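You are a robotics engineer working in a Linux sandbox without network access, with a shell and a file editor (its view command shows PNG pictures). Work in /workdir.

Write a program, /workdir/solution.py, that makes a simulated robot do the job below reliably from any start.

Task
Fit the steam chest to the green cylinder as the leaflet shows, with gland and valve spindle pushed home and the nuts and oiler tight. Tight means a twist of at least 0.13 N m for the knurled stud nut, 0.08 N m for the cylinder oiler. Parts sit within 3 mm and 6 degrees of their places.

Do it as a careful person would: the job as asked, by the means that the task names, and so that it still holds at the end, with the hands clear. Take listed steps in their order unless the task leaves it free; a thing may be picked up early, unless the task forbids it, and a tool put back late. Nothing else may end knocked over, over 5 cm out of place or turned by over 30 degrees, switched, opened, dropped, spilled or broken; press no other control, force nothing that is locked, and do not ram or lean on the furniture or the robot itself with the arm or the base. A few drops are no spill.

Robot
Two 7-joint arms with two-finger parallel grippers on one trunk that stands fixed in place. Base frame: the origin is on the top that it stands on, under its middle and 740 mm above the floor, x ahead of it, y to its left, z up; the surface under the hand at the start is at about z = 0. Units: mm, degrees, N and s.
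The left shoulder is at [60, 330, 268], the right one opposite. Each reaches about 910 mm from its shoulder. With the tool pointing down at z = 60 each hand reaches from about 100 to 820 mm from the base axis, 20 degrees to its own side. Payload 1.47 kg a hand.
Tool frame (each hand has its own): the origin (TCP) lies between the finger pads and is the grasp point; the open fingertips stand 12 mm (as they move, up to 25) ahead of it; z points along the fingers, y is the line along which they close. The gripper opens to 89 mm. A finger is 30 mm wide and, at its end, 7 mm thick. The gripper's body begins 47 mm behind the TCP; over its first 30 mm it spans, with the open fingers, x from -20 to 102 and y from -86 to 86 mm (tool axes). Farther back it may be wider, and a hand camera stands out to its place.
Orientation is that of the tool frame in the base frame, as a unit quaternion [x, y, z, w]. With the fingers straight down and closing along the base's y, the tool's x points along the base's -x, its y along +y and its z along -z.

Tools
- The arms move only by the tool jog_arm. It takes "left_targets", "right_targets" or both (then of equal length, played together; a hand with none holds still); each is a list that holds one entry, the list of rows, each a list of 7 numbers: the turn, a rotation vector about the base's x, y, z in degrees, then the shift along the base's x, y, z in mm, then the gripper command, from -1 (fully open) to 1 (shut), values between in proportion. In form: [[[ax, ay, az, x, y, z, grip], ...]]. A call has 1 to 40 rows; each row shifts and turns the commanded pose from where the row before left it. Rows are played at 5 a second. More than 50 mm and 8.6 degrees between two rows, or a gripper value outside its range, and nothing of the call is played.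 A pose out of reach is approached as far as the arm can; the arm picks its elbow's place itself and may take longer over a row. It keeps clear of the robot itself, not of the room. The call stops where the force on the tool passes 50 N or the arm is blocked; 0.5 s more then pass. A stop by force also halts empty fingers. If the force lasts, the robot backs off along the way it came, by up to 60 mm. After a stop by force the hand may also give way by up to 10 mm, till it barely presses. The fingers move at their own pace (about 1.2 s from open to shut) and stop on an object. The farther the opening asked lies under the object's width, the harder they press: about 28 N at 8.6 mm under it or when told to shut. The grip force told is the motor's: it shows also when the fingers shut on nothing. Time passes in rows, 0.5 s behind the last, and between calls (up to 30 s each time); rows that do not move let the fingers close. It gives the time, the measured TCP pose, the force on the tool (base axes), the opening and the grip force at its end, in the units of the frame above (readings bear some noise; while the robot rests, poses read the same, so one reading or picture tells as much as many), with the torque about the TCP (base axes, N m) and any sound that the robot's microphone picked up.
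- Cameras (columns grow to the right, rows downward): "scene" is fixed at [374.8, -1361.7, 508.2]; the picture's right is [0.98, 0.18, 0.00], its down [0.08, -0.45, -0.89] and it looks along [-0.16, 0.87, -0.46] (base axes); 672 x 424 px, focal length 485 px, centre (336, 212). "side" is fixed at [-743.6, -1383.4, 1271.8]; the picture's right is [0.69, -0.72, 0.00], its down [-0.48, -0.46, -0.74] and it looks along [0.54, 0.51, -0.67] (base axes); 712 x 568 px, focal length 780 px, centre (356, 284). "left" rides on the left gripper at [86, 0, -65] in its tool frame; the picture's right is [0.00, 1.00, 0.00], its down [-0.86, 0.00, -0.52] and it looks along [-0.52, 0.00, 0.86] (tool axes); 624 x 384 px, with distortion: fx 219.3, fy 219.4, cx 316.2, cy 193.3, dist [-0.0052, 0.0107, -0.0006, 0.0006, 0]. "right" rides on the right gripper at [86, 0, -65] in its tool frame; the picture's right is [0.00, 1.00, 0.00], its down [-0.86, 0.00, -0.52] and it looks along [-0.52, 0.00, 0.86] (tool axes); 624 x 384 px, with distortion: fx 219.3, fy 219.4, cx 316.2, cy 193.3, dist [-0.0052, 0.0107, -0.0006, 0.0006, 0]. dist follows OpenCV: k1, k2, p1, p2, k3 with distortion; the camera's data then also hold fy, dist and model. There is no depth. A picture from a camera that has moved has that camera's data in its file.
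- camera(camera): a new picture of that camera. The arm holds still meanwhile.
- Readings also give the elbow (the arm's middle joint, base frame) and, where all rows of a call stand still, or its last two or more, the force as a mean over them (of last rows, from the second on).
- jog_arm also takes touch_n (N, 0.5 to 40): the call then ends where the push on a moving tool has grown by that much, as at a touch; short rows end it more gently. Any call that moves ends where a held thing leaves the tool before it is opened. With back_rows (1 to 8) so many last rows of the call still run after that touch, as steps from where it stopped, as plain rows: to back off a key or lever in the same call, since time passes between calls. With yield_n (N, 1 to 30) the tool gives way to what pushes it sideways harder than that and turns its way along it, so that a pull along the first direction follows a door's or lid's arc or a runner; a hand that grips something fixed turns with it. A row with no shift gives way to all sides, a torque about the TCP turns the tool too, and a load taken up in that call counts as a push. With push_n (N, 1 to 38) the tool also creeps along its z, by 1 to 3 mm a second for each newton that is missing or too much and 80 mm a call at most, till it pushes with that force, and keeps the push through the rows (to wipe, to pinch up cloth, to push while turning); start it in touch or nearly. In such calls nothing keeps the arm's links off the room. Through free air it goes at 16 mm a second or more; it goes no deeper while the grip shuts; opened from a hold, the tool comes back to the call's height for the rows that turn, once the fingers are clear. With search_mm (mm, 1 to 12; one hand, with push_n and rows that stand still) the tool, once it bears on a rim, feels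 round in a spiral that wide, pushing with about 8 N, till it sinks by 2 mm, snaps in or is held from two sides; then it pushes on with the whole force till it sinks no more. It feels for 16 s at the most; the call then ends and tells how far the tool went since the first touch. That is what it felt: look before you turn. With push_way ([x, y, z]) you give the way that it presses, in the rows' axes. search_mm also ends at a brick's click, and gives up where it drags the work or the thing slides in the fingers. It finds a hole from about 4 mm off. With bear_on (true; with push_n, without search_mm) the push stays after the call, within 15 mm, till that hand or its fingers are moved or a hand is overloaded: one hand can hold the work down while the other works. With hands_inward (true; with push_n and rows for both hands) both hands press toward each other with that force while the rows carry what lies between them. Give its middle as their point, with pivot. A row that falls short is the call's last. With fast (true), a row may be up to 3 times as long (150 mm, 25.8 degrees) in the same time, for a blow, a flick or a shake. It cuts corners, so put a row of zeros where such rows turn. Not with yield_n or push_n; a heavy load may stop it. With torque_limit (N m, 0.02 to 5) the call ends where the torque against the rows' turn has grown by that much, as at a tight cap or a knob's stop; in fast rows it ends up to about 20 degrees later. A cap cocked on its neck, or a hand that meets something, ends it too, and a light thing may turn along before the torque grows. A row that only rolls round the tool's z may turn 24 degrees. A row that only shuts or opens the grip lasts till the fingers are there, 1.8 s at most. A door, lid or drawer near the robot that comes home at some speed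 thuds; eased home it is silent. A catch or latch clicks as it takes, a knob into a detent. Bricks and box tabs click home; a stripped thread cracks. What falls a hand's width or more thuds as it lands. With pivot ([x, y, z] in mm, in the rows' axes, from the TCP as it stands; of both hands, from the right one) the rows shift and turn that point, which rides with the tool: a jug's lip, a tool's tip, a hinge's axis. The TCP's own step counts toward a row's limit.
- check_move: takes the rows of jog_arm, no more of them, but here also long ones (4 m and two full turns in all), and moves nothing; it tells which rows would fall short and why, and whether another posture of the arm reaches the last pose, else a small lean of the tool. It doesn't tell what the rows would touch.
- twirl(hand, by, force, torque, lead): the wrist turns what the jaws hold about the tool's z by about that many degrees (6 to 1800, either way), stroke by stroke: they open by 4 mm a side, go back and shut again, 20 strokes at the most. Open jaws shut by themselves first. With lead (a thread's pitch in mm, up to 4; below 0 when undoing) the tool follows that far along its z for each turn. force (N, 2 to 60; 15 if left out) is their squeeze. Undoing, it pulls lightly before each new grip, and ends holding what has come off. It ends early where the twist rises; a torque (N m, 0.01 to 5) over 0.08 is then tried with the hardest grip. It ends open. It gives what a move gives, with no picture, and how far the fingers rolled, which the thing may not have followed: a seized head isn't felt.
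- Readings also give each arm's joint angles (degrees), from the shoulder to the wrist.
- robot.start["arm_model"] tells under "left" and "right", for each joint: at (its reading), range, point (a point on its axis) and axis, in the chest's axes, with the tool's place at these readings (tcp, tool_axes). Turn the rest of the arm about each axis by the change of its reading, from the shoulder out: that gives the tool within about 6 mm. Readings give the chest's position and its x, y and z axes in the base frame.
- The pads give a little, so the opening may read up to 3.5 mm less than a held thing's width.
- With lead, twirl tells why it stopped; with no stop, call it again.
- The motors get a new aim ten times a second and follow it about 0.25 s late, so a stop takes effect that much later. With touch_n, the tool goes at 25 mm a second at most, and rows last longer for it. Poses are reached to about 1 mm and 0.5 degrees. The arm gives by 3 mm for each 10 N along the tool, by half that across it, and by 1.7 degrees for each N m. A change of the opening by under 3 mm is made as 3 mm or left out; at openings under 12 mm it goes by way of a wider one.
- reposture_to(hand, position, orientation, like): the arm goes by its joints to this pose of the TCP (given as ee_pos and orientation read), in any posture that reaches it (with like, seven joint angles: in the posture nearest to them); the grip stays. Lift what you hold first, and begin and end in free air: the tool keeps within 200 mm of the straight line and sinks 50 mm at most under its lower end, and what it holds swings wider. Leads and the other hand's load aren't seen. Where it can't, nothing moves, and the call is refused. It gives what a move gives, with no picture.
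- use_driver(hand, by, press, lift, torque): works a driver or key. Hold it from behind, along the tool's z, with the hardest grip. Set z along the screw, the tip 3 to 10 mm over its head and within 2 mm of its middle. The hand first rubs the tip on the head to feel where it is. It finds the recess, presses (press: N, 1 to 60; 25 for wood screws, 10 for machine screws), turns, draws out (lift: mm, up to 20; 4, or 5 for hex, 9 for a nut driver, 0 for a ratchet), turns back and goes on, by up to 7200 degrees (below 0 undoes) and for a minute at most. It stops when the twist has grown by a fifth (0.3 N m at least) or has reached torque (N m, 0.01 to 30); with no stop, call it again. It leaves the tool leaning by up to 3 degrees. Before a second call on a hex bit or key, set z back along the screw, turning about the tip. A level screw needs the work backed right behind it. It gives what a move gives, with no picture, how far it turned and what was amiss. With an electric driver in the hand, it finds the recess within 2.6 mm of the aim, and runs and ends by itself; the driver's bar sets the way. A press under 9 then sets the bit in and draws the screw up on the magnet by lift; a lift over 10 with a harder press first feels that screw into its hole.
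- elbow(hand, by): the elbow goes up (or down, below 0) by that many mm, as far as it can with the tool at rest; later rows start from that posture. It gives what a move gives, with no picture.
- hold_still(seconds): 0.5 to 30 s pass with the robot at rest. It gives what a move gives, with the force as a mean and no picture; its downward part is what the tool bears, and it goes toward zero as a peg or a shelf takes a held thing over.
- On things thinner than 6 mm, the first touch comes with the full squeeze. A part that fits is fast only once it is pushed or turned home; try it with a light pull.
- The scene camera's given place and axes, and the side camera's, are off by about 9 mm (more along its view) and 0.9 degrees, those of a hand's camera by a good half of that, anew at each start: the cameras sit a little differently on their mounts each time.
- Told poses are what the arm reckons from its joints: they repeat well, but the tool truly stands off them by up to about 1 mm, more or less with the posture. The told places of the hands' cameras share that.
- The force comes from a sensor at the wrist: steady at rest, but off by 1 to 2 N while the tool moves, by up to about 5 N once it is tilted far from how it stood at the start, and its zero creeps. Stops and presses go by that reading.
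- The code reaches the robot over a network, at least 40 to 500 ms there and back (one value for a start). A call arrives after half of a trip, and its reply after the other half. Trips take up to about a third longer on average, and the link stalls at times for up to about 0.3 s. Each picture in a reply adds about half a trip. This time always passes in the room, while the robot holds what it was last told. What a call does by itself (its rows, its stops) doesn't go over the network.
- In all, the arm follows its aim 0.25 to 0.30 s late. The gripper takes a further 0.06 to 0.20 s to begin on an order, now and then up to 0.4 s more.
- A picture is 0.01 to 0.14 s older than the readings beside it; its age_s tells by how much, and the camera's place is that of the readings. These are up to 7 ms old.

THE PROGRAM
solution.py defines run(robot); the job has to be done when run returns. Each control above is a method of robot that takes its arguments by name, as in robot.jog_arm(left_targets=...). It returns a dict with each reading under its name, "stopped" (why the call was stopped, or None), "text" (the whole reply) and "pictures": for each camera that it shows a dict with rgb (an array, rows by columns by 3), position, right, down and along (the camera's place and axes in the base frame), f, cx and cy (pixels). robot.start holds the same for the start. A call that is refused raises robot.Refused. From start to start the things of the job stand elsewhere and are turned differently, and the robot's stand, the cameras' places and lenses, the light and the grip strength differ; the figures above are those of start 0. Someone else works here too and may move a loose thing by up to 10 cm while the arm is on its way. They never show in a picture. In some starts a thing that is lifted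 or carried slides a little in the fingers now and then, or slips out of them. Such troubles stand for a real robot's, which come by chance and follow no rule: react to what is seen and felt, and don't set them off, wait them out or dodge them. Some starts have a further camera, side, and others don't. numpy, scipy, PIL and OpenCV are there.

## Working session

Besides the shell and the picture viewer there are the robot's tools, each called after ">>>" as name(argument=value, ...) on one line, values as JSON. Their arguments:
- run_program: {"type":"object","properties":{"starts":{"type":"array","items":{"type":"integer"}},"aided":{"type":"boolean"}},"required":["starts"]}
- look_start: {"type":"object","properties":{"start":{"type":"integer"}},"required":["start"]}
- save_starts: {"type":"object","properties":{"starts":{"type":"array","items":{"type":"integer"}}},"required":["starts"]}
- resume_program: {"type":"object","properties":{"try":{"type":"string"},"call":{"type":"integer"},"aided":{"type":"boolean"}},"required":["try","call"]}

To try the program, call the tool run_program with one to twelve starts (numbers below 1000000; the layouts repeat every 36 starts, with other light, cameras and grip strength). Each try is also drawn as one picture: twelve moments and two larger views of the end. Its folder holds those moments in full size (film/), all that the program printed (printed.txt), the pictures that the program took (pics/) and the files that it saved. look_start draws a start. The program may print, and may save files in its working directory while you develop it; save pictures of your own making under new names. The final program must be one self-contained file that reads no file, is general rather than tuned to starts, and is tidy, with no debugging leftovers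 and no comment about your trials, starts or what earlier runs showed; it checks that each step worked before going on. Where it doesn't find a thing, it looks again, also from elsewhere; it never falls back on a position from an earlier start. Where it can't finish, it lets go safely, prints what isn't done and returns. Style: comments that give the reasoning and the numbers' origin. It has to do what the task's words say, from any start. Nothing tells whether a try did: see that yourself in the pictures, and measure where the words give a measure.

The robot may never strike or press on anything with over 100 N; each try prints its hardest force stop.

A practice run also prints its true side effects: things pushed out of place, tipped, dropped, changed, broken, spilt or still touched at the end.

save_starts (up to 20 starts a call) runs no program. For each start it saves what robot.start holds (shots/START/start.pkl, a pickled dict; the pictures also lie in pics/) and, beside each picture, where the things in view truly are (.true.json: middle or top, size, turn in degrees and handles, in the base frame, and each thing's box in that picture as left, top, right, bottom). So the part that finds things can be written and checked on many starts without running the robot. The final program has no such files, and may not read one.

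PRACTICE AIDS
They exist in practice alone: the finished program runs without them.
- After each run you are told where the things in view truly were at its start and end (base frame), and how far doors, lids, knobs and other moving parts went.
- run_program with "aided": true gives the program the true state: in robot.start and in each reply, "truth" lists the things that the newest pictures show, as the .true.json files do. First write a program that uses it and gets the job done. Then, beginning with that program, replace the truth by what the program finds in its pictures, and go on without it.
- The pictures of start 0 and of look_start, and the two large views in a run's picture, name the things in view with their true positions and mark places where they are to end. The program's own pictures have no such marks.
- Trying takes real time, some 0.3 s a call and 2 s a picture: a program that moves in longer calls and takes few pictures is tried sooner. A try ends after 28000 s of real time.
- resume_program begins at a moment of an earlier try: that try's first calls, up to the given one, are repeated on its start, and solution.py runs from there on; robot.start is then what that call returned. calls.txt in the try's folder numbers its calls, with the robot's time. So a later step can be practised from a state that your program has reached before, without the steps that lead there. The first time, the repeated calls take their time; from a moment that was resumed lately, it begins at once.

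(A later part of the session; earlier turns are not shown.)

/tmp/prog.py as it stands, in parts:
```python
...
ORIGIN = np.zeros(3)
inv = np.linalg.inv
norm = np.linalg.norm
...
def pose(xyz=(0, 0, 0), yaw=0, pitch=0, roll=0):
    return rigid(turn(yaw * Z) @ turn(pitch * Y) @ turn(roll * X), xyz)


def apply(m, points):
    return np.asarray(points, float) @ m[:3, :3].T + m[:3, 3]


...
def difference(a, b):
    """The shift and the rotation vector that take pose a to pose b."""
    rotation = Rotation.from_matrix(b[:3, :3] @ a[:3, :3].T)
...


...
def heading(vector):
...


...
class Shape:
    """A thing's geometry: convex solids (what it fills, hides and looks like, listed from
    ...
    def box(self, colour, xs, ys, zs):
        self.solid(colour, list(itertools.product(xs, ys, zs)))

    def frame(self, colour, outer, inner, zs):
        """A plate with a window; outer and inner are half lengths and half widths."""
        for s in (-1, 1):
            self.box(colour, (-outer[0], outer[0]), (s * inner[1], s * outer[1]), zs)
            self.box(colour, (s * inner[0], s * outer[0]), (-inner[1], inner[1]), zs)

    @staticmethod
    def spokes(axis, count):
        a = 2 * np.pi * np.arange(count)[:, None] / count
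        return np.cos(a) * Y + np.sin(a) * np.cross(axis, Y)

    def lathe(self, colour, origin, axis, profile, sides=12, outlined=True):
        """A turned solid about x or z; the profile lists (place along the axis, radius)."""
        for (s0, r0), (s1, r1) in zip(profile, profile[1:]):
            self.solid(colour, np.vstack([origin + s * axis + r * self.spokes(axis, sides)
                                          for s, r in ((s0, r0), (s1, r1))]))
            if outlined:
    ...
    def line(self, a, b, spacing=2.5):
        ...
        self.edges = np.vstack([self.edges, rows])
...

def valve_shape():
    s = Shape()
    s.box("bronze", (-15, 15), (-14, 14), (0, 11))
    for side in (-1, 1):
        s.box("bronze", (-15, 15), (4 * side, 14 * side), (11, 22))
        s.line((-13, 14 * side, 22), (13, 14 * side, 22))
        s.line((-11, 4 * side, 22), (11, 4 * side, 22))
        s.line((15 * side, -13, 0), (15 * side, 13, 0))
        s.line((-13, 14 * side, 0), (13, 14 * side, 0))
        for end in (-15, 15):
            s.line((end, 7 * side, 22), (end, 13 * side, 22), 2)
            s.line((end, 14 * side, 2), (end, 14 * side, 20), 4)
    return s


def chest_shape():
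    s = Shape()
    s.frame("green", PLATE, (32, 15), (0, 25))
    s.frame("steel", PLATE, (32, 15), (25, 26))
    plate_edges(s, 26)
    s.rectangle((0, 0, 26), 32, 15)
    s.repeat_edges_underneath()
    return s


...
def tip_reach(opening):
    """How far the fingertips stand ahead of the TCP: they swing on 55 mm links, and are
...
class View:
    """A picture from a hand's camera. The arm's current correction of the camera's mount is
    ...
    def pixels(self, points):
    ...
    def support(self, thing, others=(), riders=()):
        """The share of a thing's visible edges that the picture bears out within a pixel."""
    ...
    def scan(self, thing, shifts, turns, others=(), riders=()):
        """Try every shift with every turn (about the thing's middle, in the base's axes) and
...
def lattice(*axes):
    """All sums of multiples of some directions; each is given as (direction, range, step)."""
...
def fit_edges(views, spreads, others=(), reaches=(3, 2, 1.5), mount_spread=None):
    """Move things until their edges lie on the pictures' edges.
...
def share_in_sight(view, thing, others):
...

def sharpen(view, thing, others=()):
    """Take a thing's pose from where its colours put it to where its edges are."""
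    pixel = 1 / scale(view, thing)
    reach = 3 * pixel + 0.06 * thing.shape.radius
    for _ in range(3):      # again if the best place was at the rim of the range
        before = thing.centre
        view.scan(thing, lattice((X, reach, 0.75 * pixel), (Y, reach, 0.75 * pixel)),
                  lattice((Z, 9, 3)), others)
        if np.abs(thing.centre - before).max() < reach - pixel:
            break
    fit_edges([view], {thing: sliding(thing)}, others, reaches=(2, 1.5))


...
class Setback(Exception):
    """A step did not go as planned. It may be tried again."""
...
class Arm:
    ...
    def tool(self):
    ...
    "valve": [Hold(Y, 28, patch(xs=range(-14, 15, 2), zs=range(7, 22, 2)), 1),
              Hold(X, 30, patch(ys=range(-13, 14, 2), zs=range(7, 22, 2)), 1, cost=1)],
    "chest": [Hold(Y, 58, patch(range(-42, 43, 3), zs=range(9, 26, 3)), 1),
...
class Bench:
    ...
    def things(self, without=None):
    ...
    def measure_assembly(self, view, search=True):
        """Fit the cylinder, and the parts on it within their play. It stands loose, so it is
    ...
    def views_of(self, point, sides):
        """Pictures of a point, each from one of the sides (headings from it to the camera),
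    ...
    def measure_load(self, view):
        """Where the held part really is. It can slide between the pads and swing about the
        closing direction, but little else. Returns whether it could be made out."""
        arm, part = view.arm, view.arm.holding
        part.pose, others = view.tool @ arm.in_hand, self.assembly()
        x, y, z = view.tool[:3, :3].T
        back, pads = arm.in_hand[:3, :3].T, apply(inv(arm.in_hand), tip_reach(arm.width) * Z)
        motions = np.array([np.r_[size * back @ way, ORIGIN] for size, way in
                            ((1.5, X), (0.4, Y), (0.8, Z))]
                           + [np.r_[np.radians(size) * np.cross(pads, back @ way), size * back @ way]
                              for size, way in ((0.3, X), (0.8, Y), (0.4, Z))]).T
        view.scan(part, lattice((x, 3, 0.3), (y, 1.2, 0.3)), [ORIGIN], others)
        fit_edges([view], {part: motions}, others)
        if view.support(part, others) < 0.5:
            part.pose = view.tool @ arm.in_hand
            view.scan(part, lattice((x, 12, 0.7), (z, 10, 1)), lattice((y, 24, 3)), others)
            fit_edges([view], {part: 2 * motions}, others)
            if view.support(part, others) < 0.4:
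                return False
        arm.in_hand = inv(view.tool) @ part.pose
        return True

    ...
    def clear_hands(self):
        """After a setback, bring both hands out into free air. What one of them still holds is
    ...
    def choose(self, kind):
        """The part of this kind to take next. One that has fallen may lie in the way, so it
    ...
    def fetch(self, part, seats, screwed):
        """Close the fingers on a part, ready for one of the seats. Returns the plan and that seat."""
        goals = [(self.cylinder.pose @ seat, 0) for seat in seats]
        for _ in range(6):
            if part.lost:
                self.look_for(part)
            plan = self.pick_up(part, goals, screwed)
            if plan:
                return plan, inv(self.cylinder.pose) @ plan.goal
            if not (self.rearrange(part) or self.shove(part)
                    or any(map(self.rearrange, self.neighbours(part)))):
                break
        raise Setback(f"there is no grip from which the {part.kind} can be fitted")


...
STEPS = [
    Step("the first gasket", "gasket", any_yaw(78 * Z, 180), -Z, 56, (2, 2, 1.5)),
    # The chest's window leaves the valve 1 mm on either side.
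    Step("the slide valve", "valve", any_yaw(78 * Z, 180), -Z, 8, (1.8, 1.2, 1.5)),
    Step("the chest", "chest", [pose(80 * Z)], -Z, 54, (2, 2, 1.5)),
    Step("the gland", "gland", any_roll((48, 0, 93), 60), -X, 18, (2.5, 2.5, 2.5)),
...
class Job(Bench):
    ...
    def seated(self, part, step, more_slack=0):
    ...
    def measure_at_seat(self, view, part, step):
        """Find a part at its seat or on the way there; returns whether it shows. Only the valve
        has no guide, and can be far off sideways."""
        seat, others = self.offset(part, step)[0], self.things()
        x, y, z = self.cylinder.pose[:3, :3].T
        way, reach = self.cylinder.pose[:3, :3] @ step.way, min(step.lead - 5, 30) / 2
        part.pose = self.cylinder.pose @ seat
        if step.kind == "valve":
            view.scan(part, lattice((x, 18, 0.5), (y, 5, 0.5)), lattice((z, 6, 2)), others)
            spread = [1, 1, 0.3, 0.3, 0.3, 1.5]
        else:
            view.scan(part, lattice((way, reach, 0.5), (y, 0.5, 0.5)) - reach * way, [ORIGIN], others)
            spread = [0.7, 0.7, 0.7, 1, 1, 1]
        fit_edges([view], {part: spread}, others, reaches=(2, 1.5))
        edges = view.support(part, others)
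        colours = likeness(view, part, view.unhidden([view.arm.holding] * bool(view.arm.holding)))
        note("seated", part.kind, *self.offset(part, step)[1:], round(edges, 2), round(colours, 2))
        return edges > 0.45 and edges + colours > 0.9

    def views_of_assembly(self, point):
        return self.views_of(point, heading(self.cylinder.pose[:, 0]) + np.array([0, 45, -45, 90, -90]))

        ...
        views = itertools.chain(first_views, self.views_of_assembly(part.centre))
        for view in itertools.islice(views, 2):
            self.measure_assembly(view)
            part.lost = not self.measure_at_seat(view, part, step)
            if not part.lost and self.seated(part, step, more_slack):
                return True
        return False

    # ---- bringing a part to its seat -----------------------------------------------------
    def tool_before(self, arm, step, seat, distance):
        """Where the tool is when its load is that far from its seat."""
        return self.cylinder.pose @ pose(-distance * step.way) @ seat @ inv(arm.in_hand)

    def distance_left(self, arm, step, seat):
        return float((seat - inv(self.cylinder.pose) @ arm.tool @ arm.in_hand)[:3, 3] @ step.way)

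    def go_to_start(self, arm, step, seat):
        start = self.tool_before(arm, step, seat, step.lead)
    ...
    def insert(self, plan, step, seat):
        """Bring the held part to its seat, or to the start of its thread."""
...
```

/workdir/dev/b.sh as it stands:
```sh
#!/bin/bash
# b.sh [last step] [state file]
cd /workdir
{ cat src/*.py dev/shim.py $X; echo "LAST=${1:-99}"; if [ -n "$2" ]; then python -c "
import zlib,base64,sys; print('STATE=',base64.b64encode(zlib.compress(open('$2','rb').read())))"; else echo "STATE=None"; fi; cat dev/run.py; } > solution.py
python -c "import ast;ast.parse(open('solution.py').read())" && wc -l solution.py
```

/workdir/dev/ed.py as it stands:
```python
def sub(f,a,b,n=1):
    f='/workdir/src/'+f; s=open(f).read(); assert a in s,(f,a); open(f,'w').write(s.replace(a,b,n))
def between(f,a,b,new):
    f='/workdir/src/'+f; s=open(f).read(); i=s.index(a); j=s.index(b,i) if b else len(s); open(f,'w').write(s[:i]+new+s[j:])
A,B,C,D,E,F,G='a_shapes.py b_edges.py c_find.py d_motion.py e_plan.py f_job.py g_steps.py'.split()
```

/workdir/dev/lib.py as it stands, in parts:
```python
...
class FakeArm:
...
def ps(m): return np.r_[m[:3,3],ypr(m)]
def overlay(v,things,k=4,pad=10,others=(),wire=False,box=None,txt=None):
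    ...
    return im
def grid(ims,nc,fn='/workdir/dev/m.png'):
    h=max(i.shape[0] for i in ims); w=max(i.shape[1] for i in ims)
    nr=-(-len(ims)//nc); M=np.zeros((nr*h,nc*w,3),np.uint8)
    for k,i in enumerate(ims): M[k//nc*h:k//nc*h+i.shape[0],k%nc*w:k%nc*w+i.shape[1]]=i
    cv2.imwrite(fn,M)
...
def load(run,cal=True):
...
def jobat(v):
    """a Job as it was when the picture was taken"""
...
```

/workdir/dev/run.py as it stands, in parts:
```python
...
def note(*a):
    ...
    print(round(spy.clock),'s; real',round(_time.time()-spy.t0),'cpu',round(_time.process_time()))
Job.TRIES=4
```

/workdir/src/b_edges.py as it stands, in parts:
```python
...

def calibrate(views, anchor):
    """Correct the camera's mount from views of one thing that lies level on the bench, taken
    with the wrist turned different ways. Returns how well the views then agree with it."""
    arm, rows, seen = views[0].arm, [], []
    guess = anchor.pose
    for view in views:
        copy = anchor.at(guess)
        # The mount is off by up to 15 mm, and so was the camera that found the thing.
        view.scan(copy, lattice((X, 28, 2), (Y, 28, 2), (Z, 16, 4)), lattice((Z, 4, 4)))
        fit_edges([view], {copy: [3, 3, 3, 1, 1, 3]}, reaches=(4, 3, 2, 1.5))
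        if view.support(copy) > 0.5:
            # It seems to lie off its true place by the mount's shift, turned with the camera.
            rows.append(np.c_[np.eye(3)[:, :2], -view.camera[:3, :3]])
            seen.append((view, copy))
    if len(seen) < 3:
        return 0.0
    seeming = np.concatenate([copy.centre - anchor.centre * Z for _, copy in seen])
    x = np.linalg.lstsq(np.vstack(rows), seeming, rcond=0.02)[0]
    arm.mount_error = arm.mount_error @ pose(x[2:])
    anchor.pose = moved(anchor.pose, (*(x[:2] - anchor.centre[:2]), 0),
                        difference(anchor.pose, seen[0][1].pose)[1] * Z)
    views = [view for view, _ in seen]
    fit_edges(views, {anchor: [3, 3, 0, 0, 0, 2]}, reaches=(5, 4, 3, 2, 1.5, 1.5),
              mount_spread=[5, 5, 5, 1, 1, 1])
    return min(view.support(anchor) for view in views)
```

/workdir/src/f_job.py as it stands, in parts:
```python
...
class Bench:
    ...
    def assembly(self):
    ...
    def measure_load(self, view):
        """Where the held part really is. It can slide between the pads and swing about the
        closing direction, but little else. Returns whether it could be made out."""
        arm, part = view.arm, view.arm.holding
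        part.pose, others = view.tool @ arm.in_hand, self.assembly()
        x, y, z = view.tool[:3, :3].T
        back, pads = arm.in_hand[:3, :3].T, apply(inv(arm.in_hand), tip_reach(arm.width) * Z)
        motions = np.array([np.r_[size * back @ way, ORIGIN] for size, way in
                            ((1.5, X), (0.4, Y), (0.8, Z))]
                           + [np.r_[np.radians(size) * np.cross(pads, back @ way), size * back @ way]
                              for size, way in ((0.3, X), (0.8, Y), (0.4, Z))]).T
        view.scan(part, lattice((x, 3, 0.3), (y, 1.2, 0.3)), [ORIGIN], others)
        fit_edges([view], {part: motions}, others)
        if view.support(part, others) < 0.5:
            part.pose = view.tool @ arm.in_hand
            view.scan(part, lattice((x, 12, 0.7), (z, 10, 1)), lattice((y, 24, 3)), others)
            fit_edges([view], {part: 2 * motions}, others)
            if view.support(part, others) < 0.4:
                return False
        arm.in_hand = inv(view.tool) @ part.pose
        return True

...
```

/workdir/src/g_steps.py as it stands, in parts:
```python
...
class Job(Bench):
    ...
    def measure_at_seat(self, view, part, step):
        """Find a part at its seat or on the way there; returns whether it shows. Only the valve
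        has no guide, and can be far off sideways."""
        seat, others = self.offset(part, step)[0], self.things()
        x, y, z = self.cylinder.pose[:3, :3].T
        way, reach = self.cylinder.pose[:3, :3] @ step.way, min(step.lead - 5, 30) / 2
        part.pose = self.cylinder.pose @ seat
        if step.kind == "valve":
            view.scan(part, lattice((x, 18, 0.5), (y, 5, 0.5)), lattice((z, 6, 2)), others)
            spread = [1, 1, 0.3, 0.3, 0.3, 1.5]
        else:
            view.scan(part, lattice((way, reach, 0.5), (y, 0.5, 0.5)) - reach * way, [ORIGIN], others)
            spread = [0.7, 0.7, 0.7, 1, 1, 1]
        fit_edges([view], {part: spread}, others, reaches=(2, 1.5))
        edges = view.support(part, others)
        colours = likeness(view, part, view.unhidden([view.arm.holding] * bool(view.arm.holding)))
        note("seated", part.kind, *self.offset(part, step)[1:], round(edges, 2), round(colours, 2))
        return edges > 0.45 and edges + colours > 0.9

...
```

```bash
cd /workdir; cat > /tmp/e3.py <<'EOF'
import sys; sys.path.insert(0,'/workdir/dev')
from ed import *
between(A,'def valve_shape():','''

def chest_shape''','''def valve_shape():
    s = Shape()
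    s.box("bronze", (-15, 15), (-14, 14), (0, 11))
    for side in (-1, 1):
        s.box("bronze", (-15, 15), (4 * side, 14 * side), (11, 22))
        x, y, low, high = 14.8, 13.8 * side, 0.2, 21.8      # its bevels draw the outline in
        s.line((-13, y, high), (13, y, high))
        s.line((-11, 4 * side, high), (11, 4 * side, high))
        s.line((x * side, -13, low), (x * side, 13, low))
        s.line((-13, y, low), (13, y, low))
        for end in (-x, x):
            s.line((end, 7 * side, high), (end, 13 * side, high), 2)
            s.line((end, y, 2), (end, y, 20), 4)
    return s
''')
sub(E,"zs=range(7, 22, 2)), 1, cost=1)],","zs=range(7, 22, 2)), 1, cost=15)],")
sub(C,'''def sharpen(view, thing, others=()):''','''def rolls(part):
    """Turns to try: the gland is gripped by two corners of its hexagon, and may roll off them."""
    return lattice((part.pose[:3, 0], 30, 6)) if part.kind == "gland" else [ORIGIN]


def sharpen(view, thing, others=()):''')
between(F,'''        back, pads = arm.in_hand[:3, :3].T''','''
    @staticmethod
    def let_go''','''        for shifts, turns, spread, enough in (
                (lattice((x, 3, 0.3), (y, 1.2, 0.3)), rolls(part), 1, 0.5),
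                (lattice((x, 12, 0.7), (z, 10, 1)), lattice((y, 24, 3)), 2, 0.4)):
            view.scan(part, shifts, turns, others)
            to_part = inv(part.pose) @ view.tool
            pads, axes = apply(to_part, tip_reach(arm.width) * Z), to_part[:3, :3].T
            motions = [np.r_[size * way, ORIGIN] for size, way in zip((1.5, 0.4, 0.8), axes)] \\
                + [np.r_[np.radians(size) * np.cross(pads, way), size * way]
                   for size, way in zip((0.3, 0.8, 0.4), axes)]
            fit_edges([view], {part: spread * np.array(motions).T}, others)
            seen = view.support(part, others) > enough
            if seen:
                measured = inv(view.tool) @ part.pose
                rolled = difference(arm.in_hand, measured)[1] @ measured[:3, 0]
                arm.in_hand = measured @ pose(roll=-rolled * (part.kind == "gland"))
            part.pose = view.tool @ arm.in_hand
            if seen:
                return True
        return False
''')
sub(G,'''            view.scan(part, lattice((way, reach, 0.5), (y, 0.5, 0.5)) - reach * way, [ORIGIN], others)
''','''            view.scan(part, lattice((way, reach, 0.5), (y, 0.5, 0.5)) - reach * way, rolls(part),
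                      others)
''')
between(G,'''    def views_of_assembly(self, point):''','''
    # ---- bringing''','''    def views_of_assembly(self, point, sides=(0, 45, -45, 90, -90)):
        return self.views_of(point, heading(self.cylinder.pose[:, 0]) + np.array(sides))

    def in_place(self, part, step, first_views=(), more_slack=0):
        """Whether a part is seen in its place, before two looks have shown it out of place or
        four not at all. How far the gland and the spindle are in shows best from the side."""
        views = self.views_of_assembly(part.centre) if step.way[2] else \\
            self.views_of_assembly(self.cylinder.pose[:3] @ (65, 0, 93, 1), (90, -90, 60, -60))
        elsewhere, at = [], part.pose
        for view in itertools.islice(itertools.chain(first_views, views), 4):
            self.measure_assembly(view)
            if self.measure_at_seat(view, part, step):
                if self.seated(part, step, more_slack):
                    part.lost = False
                    return True
                elsewhere.append(part.pose)
                if len(elsewhere) == 2:
                    break
        part.pose, part.lost = (elsewhere[-1], False) if elsewhere else (at, True)
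        return False
''')
sub(F,'''                break
        raise Setback(f"there is no grip''','''                break
        part.lost = True        # perhaps it does not lie as it seemed to
        raise Setback(f"there is no grip''')
EOF
python /tmp/e3.py; cd dev; cat > /tmp/t6.py <<'EOF'
import sys; sys.path.insert(0,'/workdir/dev')
from lib import *
for run in sorted(os.listdir('/workdir/runs')):
    if run[:3] not in ('044','045','046','050'): continue
    prev=None; after=0
    for f in sorted(glob.glob(f'/workdir/runs/{run}/v*.pkl')):
        d=pickle.load(open(f,'rb')); h=d.get('holding')
        if h=='gland' or prev=='gland':
            a=FakeArm(d['side'],d['width']); a.told_mount=d['told_mount']; a.mount_error=d['mount_error']
            p=dict(d['picture']); p['rgb']=cv2.imdecode(p['rgb'],1); v=View(p,a); v.d=d; j=jobat(v)
            if h:
                before=a.in_hand.copy(); ok=j.measure_load(v); s,dg=difference(before,a.in_hand)
                print(run,f[-8:-4],'held',d['width'],ok,s,dg)
            else:
                g=[t for t in j.parts if t.kind=='gland'][0]
                if norm(g.centre-j.cylinder.centre)<70: print(run,f[-8:-4],end=''); j.measure_at_seat(v,g,STEPS[3]); print('      roll',round(ps(g.pose)[5]))
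        prev=h
        if h in('spindle','cover'): break
EOF
python /tmp/t6.py
```

```text
044_start1 0179 held 22.8 True [-0.85  1.52  0.06] [-0.    0.35  0.17]
044_start1 0185 held 22.8 True [-0.38 -0.04  0.22] [-0.    0.31 -0.02]
044_start1 0206  # seated gland [ 0.03 -0.59 -0.  ] 0.04635813897877789 0.62 0.5
      roll 6
044_start41 0177 held 22.8 True [ 2.58  0.05 -0.31] [0.   0.82 0.02]
044_start41 0197 held 22.8 True [ 4.04  0.05 -0.33] [ 0.    0.86 -0.06]
044_start41 0217 held 22.8 True [ 3.84 -0.   -0.22] [-0.    0.75 -0.02]
044_start41 0234 held 22.8 True [2.07 0.09 0.  ] [-0.   -0.28 -0.05]
044_start41 0238 held 22.8 True [-0.3   0.03  0.26] [-0.   -0.03  0.06]
044_start41 0254  # seated gland [ 0.05 -0.9  -0.2 ] 0.292497630631416 1.0 0.48
      roll 0
044_start44 0305 held 22.8 True [-0.83 -0.13  0.36] [-0.    0.17 -0.14]
044_start44 0311 held 22.8 True [-1.23 -0.02 -0.09] [-0.    0.12 -0.11]
044_start44 0327  # seated gland [ 0.68  0.53 -0.04] 0.1667505193153089 0.69 0.48
      roll -6
044_start5 0192 held 22.8 True [-0.08 -1.22  0.59] [ 0.    0.04 -0.17]
044_start5 0198 held 22.8 True [-0.67  0.07  0.32] [ 0.    0.18 -0.09]
044_start5 0217  # seated gland [ 0.35  0.37 -0.05] 0.15582323200391823 0.65 0.49
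      roll -5
044_start56 0145 held 22.8 True [-1.45 -0.49 -0.29] [ 0.   -0.03 -0.09]
044_start56 0148 held 22.8 True [-0.62  0.07 -0.08] [ 0.    0.   -0.03]
044_start56 0164  # seated gland [ 0.33  0.99 -0.3 ] 0.20862567913263827 0.96 0.51
      roll 0
045_start0 0200 held 22.7 True [ 0.6  -1.12  0.86] [ 0.    0.27 -0.01]
045_start0 0217 held 22.7 True [-0.89 -1.14  0.05] [ 0.   -0.39  0.01]
045_start0 0223 held 22.7 True [-0.   -0.02 -0.01] [-0.   -0.05  0.07]
045_start0 0236  # seated gland [ 1.98 -0.84  0.05] 0.35088379319293783 0.66 0.62
      roll 0
045_start12 0141 held 22.8 True [ 2.06 -0.01 -0.1 ] [ 0.    0.08 -0.07]
045_start12 0147 held 22.8 True [-0.78  0.05 -0.16] [-0.   -0.01 -0.01]
045_start12 0165  # seated gland [ 1.27 -0.33 -0.09] 0.05280495679298609 0.69 0.48
      roll 6
045_start13 0170 held 22.8 True [-0.9   0.24 -0.02] [-0.   -0.24  0.04]
045_start13 0175 held 22.8 True [-0.01  0.03  0.06] [-0.    0.07  0.01]
045_start13 0188  # seated gland [ 1.46 -0.18 -0.2 ] 0.5302083221126017 0.69 0.62
      roll 0
045_start14 0191 held 22.8 True [ 1.75 -0.36  0.11] [ 0.   -0.23  0.02]
045_start14 0197 held 22.8 True [-0.28  0.06  0.41] [-0.    0.18  0.07]
045_start14 0217  # seated gland [ 1.42 -0.83 -0.12] 0.43651414689913925 0.66 0.61
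      roll -5
045_start41 0169 held 22.8 True [ 1.72 -0.03 -0.18] [ 0.    0.39 -0.18]
045_start41 0175 held 22.8 True [-0.58  0.07  0.03] [ 0.    0.11 -0.04]
045_start41 0196  # seated gland [ 0.24 -0.37 -0.05] 0.15650553012115573 0.64 0.47
      roll 6
045_start44 0145 held 22.8 True [0.63 0.01 0.16] [-0.    0.23  0.03]
045_start44 0162 held 22.8 True [-0.72 -0.04  0.02] [0.   0.44 0.01]
045_start44 0165 held 22.8 True [-1.17 -0.04 -0.23] [-0.   -0.07 -0.01]
045_start44 0179  # seated gland [ 0.43  0.93 -0.32] 0.2102705357794515 0.96 0.46
      roll 0
045_start5 0186 held 22.8 True [ 0.9  -1.33 -0.22] [-0.   -0.11 -0.25]
045_start5 0192 held 22.8 True [-0.77  0.13  0.34] [-0.   -0.1  -0.01]
045_start5 0206  # seated gland [ 1.2   0.65 -0.31] 0.3288252330455427 0.83 0.5
      roll 12
045_start8 0169 held 21.6 False [0. 0. 0.] [0. 0. 0.]
045_start8 0194 held 22.8 True [ 3.52 -0.47 -0.13] [ 0.    0.02 -0.23]
045_start8 0200 held 22.8 True [-0.96 -0.08 -0.05] [ 0.    0.15 -0.09]
045_start8 0216  # seated gland [0.53 0.42 0.  ] 0.07029872412309507 0.81 0.48
      roll 5
050_start3 0205 held 22.9 True [-2.82 -0.26  0.32] [-0.    0.7  -0.04]
050_start3 0211 held 22.9 True [-0.02  0.06 -0.01] [0.   0.34 0.05]
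050_start3 0229  # seated gland [ 0.61  0.2  -0.03] 0.2598287042231453 0.37 0.59
      roll 30
050_start9 0150 held 22.8 True [-0.15 -0.61 -0.23] [-0.    0.69 -0.01]
050_start9 0167 held 22.8 True [-0.05 -0.83 -0.44] [ 0.    0.64 -0.17]
050_start9 0170 held 22.8 True [-0.98 -0.01  0.18] [0.   0.17 0.  ]
050_start9 0186  # seated gland [ 0.55  1.04 -0.21] 0.24550509156475603 0.96 0.53
      roll 0
```

```bash
cd /workdir/dev; cat > /tmp/t7.py <<'EOF'
import sys; sys.path.insert(0,'/workdir/dev')
from lib import *
def gv(run,n):
    d=pickle.load(open(f'/workdir/runs/{run}/v{n:04d}.pkl','rb')); a=FakeArm(d['side'],d['width']); a.told_mount=d['told_mount']; a.mount_error=d['mount_error']
    p=dict(d['picture']); p['rgb']=cv2.imdecode(p['rgb'],1); v=View(p,a); v.d=d; return v,jobat(v)
if __name__=='__main__':
  ims=[]
  for run,n in (('050_start3',229),('050_start3',232),('044_start1',206),('045_start12',165),('045_start0',236),('045_start41',196),('045_start8',169),('044_start41',254)):
    v,j=gv(run,n); g=v.arm.holding or [t for t in j.parts if t.kind=='gland'][0]
    if not v.arm.holding:
        j.measure_assembly(v); row=[]
        for r in range(-30,30,6):
            g.pose=j.cylinder.pose@STEPS[3].seats[0]@pose(roll=r); x,y,z=j.cylinder.pose[:3,:3].T
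            v.scan(g,lattice((x,3,.5),(y,1,.5)),[ORIGIN],j.things()); fit_edges([v],{g:[.7,.7,.7,3,1,1]},j.things(),reaches=(2,1.5)); row.append((v.support(g,j.things()),g.pose))
        print(run,n,np.array([r[0] for r in row])); g.pose=max(row,key=lambda r:r[0])[1]
    c=v.pixels(g.centre).astype(int); box=np.clip(np.r_[c-35,c+35],0,np.r_[v.size,v.size]); ims.append(overlay(v,[g],k=5,box=box,others=j.things(),txt=run+str(n)))
  grid(ims,4)
EOF
python /tmp/t7.py
```

```text
  # assembly [ 297.56 -384.54    0.25  -90.32    0.01   -0.01] 0.71 336
050_start3 229 [0.49 0.52 0.61 0.44 0.39 0.42 0.27 0.28 0.46 0.48]
  # assembly [ 297.87 -384.63    0.11  -90.51    0.03   -0.02] 0.75 333
050_start3 232 [0.66 0.66 0.72 0.61 0.48 0.45 0.42 0.36 0.39 0.48]
  # assembly [295.09 116.73   0.13 -89.02   0.03  -0.06] 0.8 186
044_start1 206 [0.24 0.34 0.56 0.62 1.   0.96 0.92 0.59 0.63 0.38]
  # assembly [ 244.95 -334.52   -0.45  -90.04    0.01   -0.03] 0.82 208
045_start12 165 [0.35 0.42 0.44 0.63 0.92 0.96 0.96 0.68 0.56 0.37]
  # assembly [ 295.99 -485.88    0.09  -89.99   -0.01    0.01] 0.74 332
045_start0 236 [0.42 0.51 0.58 0.55 0.64 0.66 0.62 0.5  0.5  0.38]
  # assembly [295.02  15.83   0.17 -89.85   0.03  -0.02] 0.85 202
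045_start41 196 [0.3  0.44 0.44 0.54 0.96 0.92 0.96 0.58 0.5  0.35]
  # assembly [295.4   15.81   0.21 -90.1    0.03   0.  ] 0.79 191
044_start41 254 [0.26 0.46 0.46 0.62 0.96 1.   1.   0.54 0.5  0.33]
```

View /workdir/dev/m.png

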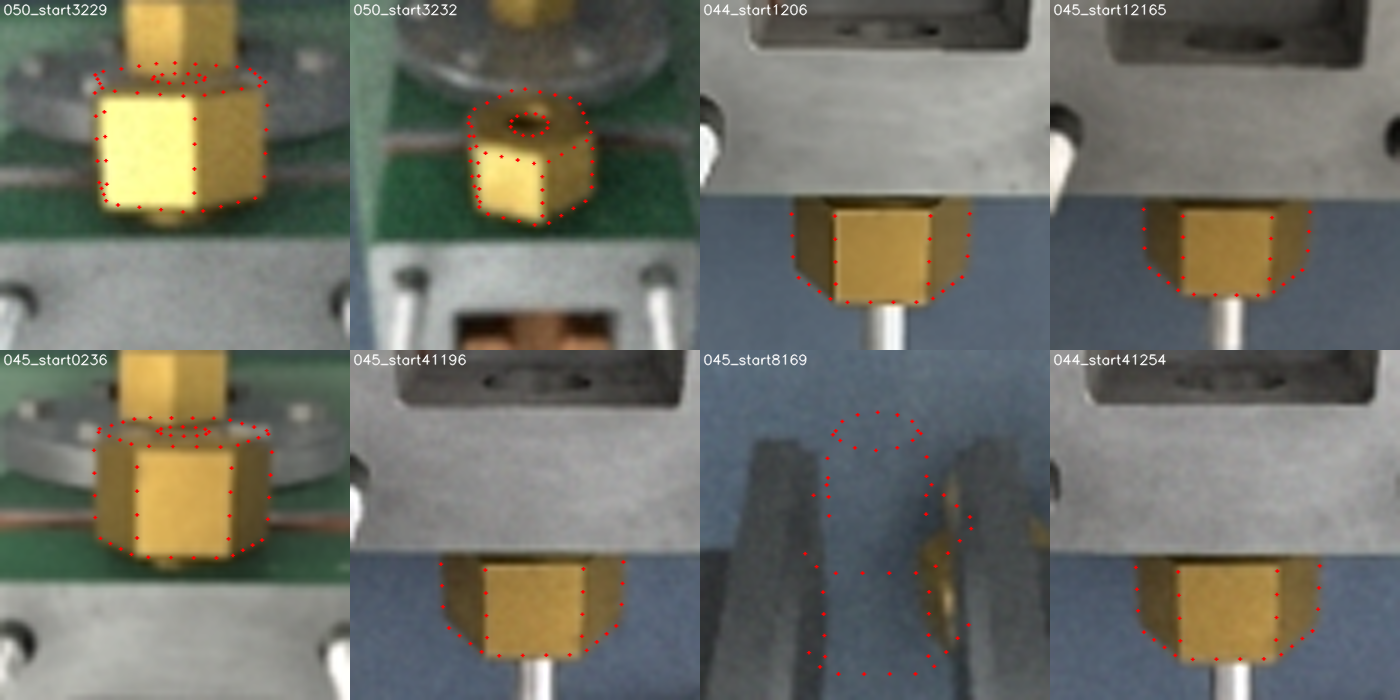

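```bash
cd /workdir; cat > /tmp/e4.py <<'EOF'
import sys; sys.path.insert(0,'/workdir/dev')
from ed import *
between(C,'def rolls(part):','def sharpen(','')
sub(B,'''def calibrate(views, anchor):''','''def match(view, part, shifts, turns, spread, others):
    """Search for a part about its pose and fit it; returns its support. The gland is gripped by
    two corners of its hexagon and may roll off them, so it is tried at every roll."""
    start, results = part.pose, []
    for roll in sorted(range(-24, 31, 6), key=abs) if part.kind == "gland" else [0]:
        part.pose = start @ pose(roll=roll)
        view.scan(part, shifts, turns, others)
        fit_edges([view], {part: spread}, others, reaches=(2.5, 2, 1.5))
        results.append((view.support(part, others), part.pose))
    support, part.pose = max(results, key=lambda result: result[0])
    return support


def calibrate(views, anchor):''')
between(F,'''        part.pose, others = view.tool @ arm.in_hand, self.assembly()''','''
    @staticmethod
    def let_go''','''        (x, y, z), axes = view.tool[:3, :3].T, arm.in_hand[:3, :3]
        pads = apply(inv(arm.in_hand), tip_reach(arm.width) * Z)
        motions = np.array([np.r_[size * way, ORIGIN] for size, way in zip((1.5, 0.4, 0.8), axes)]
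                           + [np.r_[np.radians(size) * np.cross(pads, way), size * way]
                              for size, way in zip((0.3, 0.8, 0.4), axes)]).T
        for shifts, turns, spread, enough in (
                (lattice((x, 3, 0.3), (y, 1.2, 0.3)), [ORIGIN], motions, 0.5),
                (lattice((x, 12, 0.7), (z, 10, 1)), lattice((y, 24, 3)), 2 * motions, 0.4)):
            part.pose = view.tool @ arm.in_hand
            if match(view, part, shifts, turns, spread, self.assembly()) > enough:
                measured = inv(view.tool) @ part.pose
                rolled = difference(arm.in_hand, measured)[1] @ measured[:3, 0]
                # The gland goes into its bore at any roll, so the hand need not make up for that.
                arm.in_hand = measured @ pose(roll=-rolled * (part.kind == "gland"))
                return True
        return False
''')
between(G,'''        if step.kind == "valve":
            view.scan''','''        colours = likeness''','''        if step.kind == "valve":
            edges = match(view, part, lattice((x, 18, 0.5), (y, 5, 0.5)), lattice((z, 6, 2)),
                          [1, 1, 0.3, 0.3, 0.3, 1.5], others)
        else:
            edges = match(view, part, lattice((way, reach, 0.5), (y, 0.5, 0.5)) - reach * way,
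                          [ORIGIN], [0.7, 0.7, 0.7, 1, 1, 1], others)
''')
EOF
python /tmp/e4.py; sed -n '/def measure_load/,/def let_go/p' src/f_job.py; cd dev; time python /tmp/t6.py | grep -A1 "seated\|050\|False"
```

```text
    def measure_load(self, view):
        """Where the held part really is. It can slide between the pads and swing about the
        closing direction, but little else. Returns whether it could be made out."""
        arm, part = view.arm, view.arm.holding
        (x, y, z), axes = view.tool[:3, :3].T, arm.in_hand[:3, :3]
        pads = apply(inv(arm.in_hand), tip_reach(arm.width) * Z)
        motions = np.array([np.r_[size * way, ORIGIN] for size, way in zip((1.5, 0.4, 0.8), axes)]
                           + [np.r_[np.radians(size) * np.cross(pads, way), size * way]
                              for size, way in zip((0.3, 0.8, 0.4), axes)]).T
        for shifts, turns, spread, enough in (
                (lattice((x, 3, 0.3), (y, 1.2, 0.3)), [ORIGIN], motions, 0.5),
                (lattice((x, 12, 0.7), (z, 10, 1)), lattice((y, 24, 3)), 2 * motions, 0.4)):
            part.pose = view.tool @ arm.in_hand
            if match(view, part, shifts, turns, spread, self.assembly()) > enough:
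                measured = inv(view.tool) @ part.pose
                rolled = difference(arm.in_hand, measured)[1] @ measured[:3, 0]
                # The gland goes into its bore at any roll, so the hand need not make up for that.
                arm.in_hand = measured @ pose(roll=-rolled * (part.kind == "gland"))
                return True
        return False

    @staticmethod
    def let_go(arm):
044_start1 0206  # seated gland [-0.06 -1.34 -0.38] 0.34411592685196807 1.0 0.51
      roll 0
--
044_start41 0254  # seated gland [ 0.05 -0.9  -0.2 ] 0.29390515792825916 1.0 0.48
      roll 0
--
044_start44 0327  # seated gland [ 0.27  1.23 -0.17] 0.26715234568090723 0.92 0.48
      roll 0
--
044_start5 0217  # seated gland [ 0.12  1.1  -0.21] 0.22884221523069165 1.0 0.5
      roll 0
--
044_start56 0164  # seated gland [ 0.32  0.99 -0.31] 0.2061399533893466 0.96 0.51
      roll 0
--
045_start0 0236  # seated gland [ 1.96 -0.84  0.04] 0.3636325433736914 0.66 0.62
      roll 0
--
045_start12 0165  # seated gland [ 0.91 -1.02 -0.12] 0.30261565167228127 0.92 0.47
      roll 0
--
045_start13 0188  # seated gland [ 1.66 -0.19 -0.14] 0.5804952090163272 0.72 0.62
      roll 0
--
045_start14 0217  # seated gland [ 1.45 -0.83 -0.11] 0.4255131410653152 0.66 0.61
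      roll -5
--
045_start41 0196  # seated gland [-0.3  -1.21 -0.15] 0.3260751803690731 0.92 0.47
      roll 0
--
045_start44 0179  # seated gland [ 0.42  0.93 -0.32] 0.211897982656426 0.96 0.46
      roll 0
--
045_start5 0206  # seated gland [ 1.23  0.66 -0.3 ] 0.3110232487004925 0.83 0.5
      roll 12
045_start8 0169 held 21.6 False [0. 0. 0.] [0. 0. 0.]
045_start8 0194 held 22.8 True [ 3.52 -0.46 -0.11] [ 0.    0.   -0.22]
--
045_start8 0216  # seated gland [ 0.77 -0.2  -0.33] 0.17843517444959361 0.92 0.49
      roll 0
050_start3 0205 held 22.9 True [-2.73 -0.26  0.26] [-0.    0.71 -0.09]
050_start3 0211 held 22.9 True [-0.07  0.16 -0.01] [0.   0.36 0.06]
050_start3 0229  # seated gland [ 2.18  0.68 -0.17] 0.37696150509868676 0.52 0.62
      roll -19
050_start9 0150 held 22.8 True [-0.15 -0.62 -0.24] [-0.    0.69 -0.02]
050_start9 0167 held 22.8 True [-0.05 -0.83 -0.44] [ 0.    0.64 -0.17]
050_start9 0170 held 22.8 True [-0.96 -0.01  0.14] [0.   0.13 0.01]
050_start9 0186  # seated gland [ 0.55  1.04 -0.21] 0.2451348261433186 0.96 0.53
      roll 0
real	0m9.864s
user	0m9.785s
sys	0m0.264s
```

```bash
cd /workdir/dev; cat > /tmp/t8.py <<'EOF'
import sys; sys.path.insert(0,'/workdir/dev'); sys.path.insert(0,'/tmp')
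from t7 import *
rows=[]
for run in sorted(os.listdir('/workdir/runs')):
    if run[:3] not in ('044','045','048','050'): continue
    for f in sorted(glob.glob(f'/workdir/runs/{run}/v*.pkl')):
        d=pickle.load(open(f,'rb'))
        if 'things' not in d or d.get('holding')=='gland': continue
        for k,p,s in d['things']:
            if k=='gland':
                e=apply(inv(p),d['picture']['position']); 
                if abs(e[0])<0.35*norm(e) and norm(e)<215 and s!='lost':
                    v,j=gv(run,int(f[-8:-4])); g=[t for t in j.parts+j.fitted if t.kind=='gland'][0]
                    if share_in_sight(v,g,[t for t in j.things() if t is not g])>(0.95 if s is None else 0.3): rows.append((norm(e),run,int(f[-8:-4]),s))
rows.sort(); ims=[]
for r in [r for r in rows if r[3] is None][:4]+[r for r in rows if r[3] is not None][:4]:
    v,j=gv(r[1],r[2]); g=[t for t in j.parts+j.fitted if t.kind=='gland'][0]
    if r[3] is None: sharpen(v,g)
    c=v.pixels(g.centre).astype(int); box=np.clip(np.r_[c-28,c+28],0,np.r_[v.size,v.size]); ims.append(overlay(v,[g],k=6,box=box,others=j.things(),txt=str(r[1:])))
grid(ims,4)
EOF
python /tmp/t8.py
```

```text
Traceback (most recent call last):
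  File "/tmp/t8.py", line 12, in <module>
    if abs(e[0])<0.35*norm(e) and norm(e)<215 and s!='lost':
                                                  ^^^^^^^^^
ValueError: The truth value of an array with more than one element is ambiguous. Use a.any() or a.all()
```

View /workdir/dev/m.png

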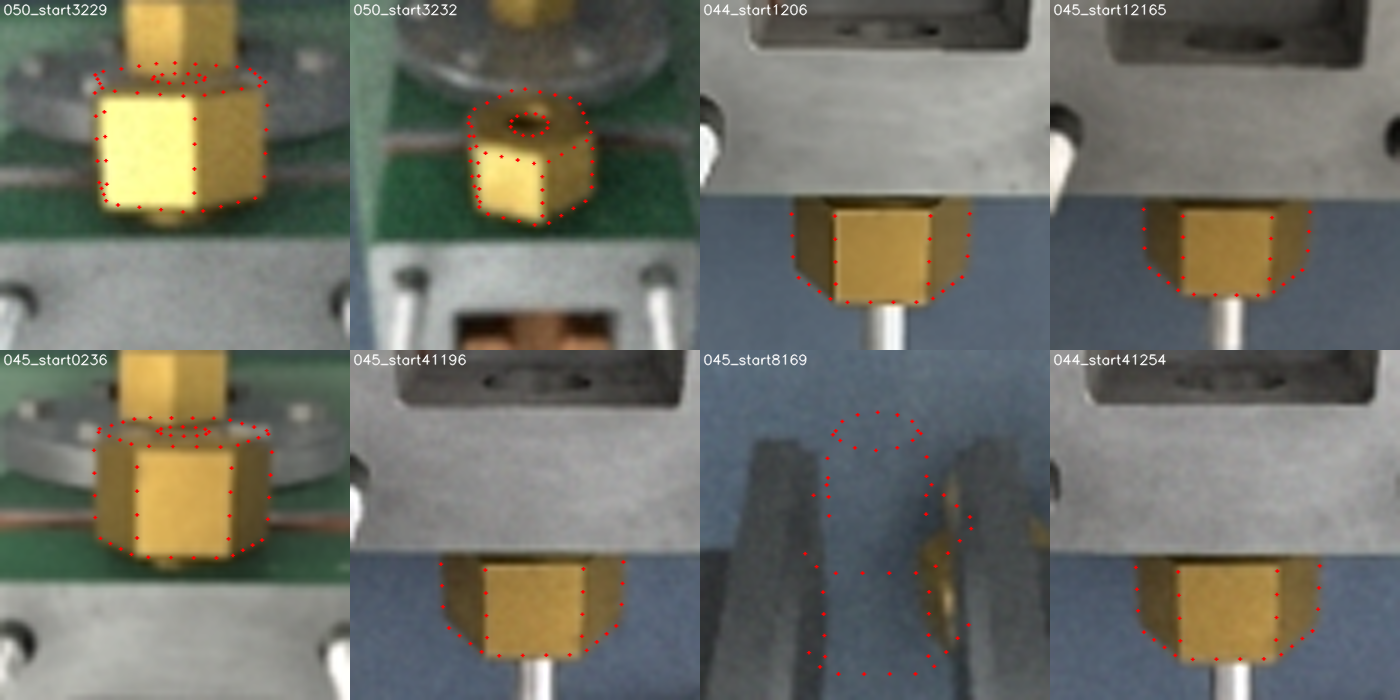

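```bash
cd /workdir/dev; sed -i "s/ and s!='lost':/ and not isinstance(s,str):/; s/rows.sort();/rows.sort(key=lambda r:r[0]);/; s/txt=str(r\[1:\])/txt=str(r[1:3])/" /tmp/t8.py; python /tmp/t8.py
```

```text
(no output)
```

View /workdir/dev/m.png

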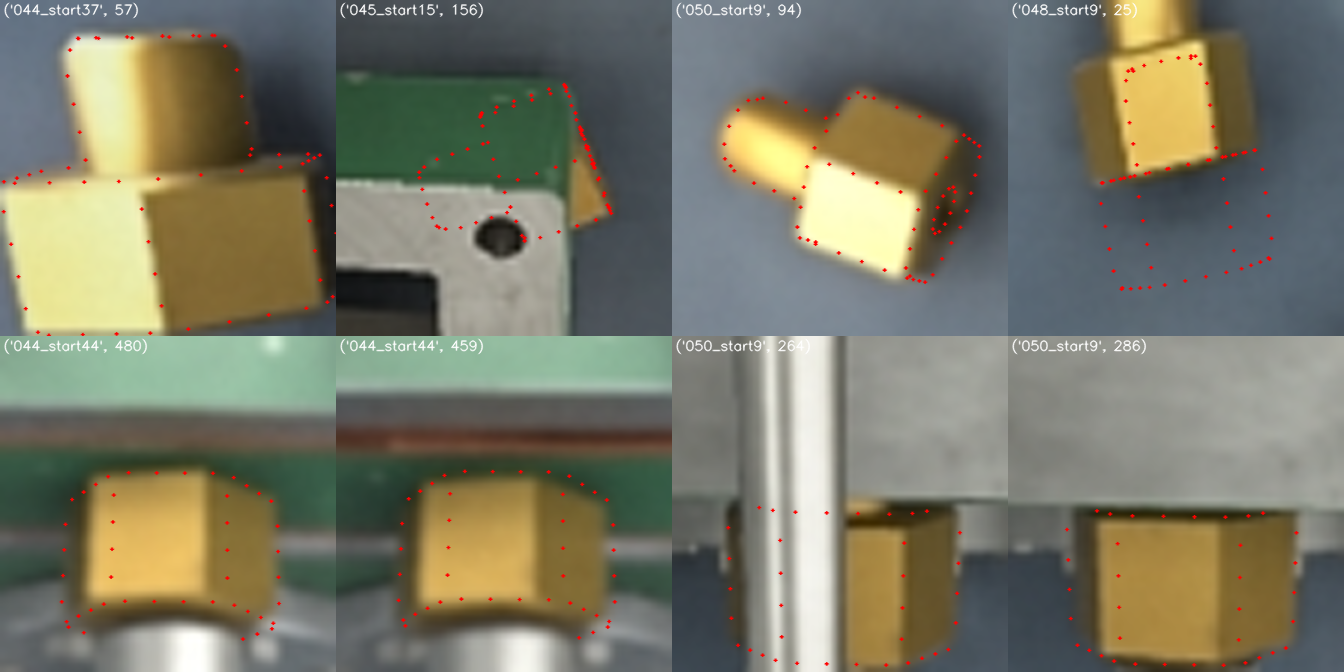

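```bash
cd /workdir; cat > dev/x8.py <<'EOF'
# drop each part once on its way to the seat
DROP={'armed':False,'done':set(),'rng':None}
_mv=Arm.move
def _move(self,*poses,**k):
    if DROP['armed'] and self.holding and k.get('step')==49:
        DROP['armed']=False; rng=DROP['rng']
        rows=self.rows(self.aim,list(poses),49,8.5); n=int(rng.integers(1,len(rows)+1)); n=min(n,36)
        part=self.holding; w=self.width; op=float(np.clip(1-2*(w+16)/89,-1,1))
        rows=rows[:n]+[r[:6]+[op] for r in (rows[n:n+2]+[[0.]*7]*3)[:3]]
        r=self.robot.jog_arm(**{self.side+'_targets':[rows]}); self.holding=None; self.reply=r; self.aim=self.tool
        part.pose=self.tool@self.in_hand; part.lost=True; note('DROP',part.kind,n,ps(part.pose))
        raise Setback('dropped on purpose')
    return _mv(self,*poses,**k)
Arm.move=_move
_ta=Job.take_aim
def _take_aim(job,arm,step,seat):
    if DROP['rng'] is None: DROP['rng']=np.random.default_rng(int(abs(job.cylinder.pose[:3,3]).sum()*1000))
    if step.name not in DROP['done']: DROP['done'].add(step.name); DROP['armed']=True
    if step.twist and not DROP['armed']:
        job.clear_hands(); p=job.choose(step.kind); job.parts.remove(p); p.step=step; DROP['skipped']=DROP.get('skipped',[])+[step]; job.stands.append(p); raise Setback('enough of this one')
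    _ta(job,arm,step,seat)
Job.take_aim=_take_aim
Job.undone=lambda job:[s for s in STEPS if not any(p.step is s for p in job.fitted) and not any(s is x for x in DROP.get('skipped',[])) and s.name not in ('nut 3','nut 4')]
EOF
sed -i 's/^Job.TRIES=4/Job.TRIES=5/' dev/run.py; X=dev/x8.py dev/b.sh; cp -r src /tmp/src_051
```

```text
2543 solution.py
```

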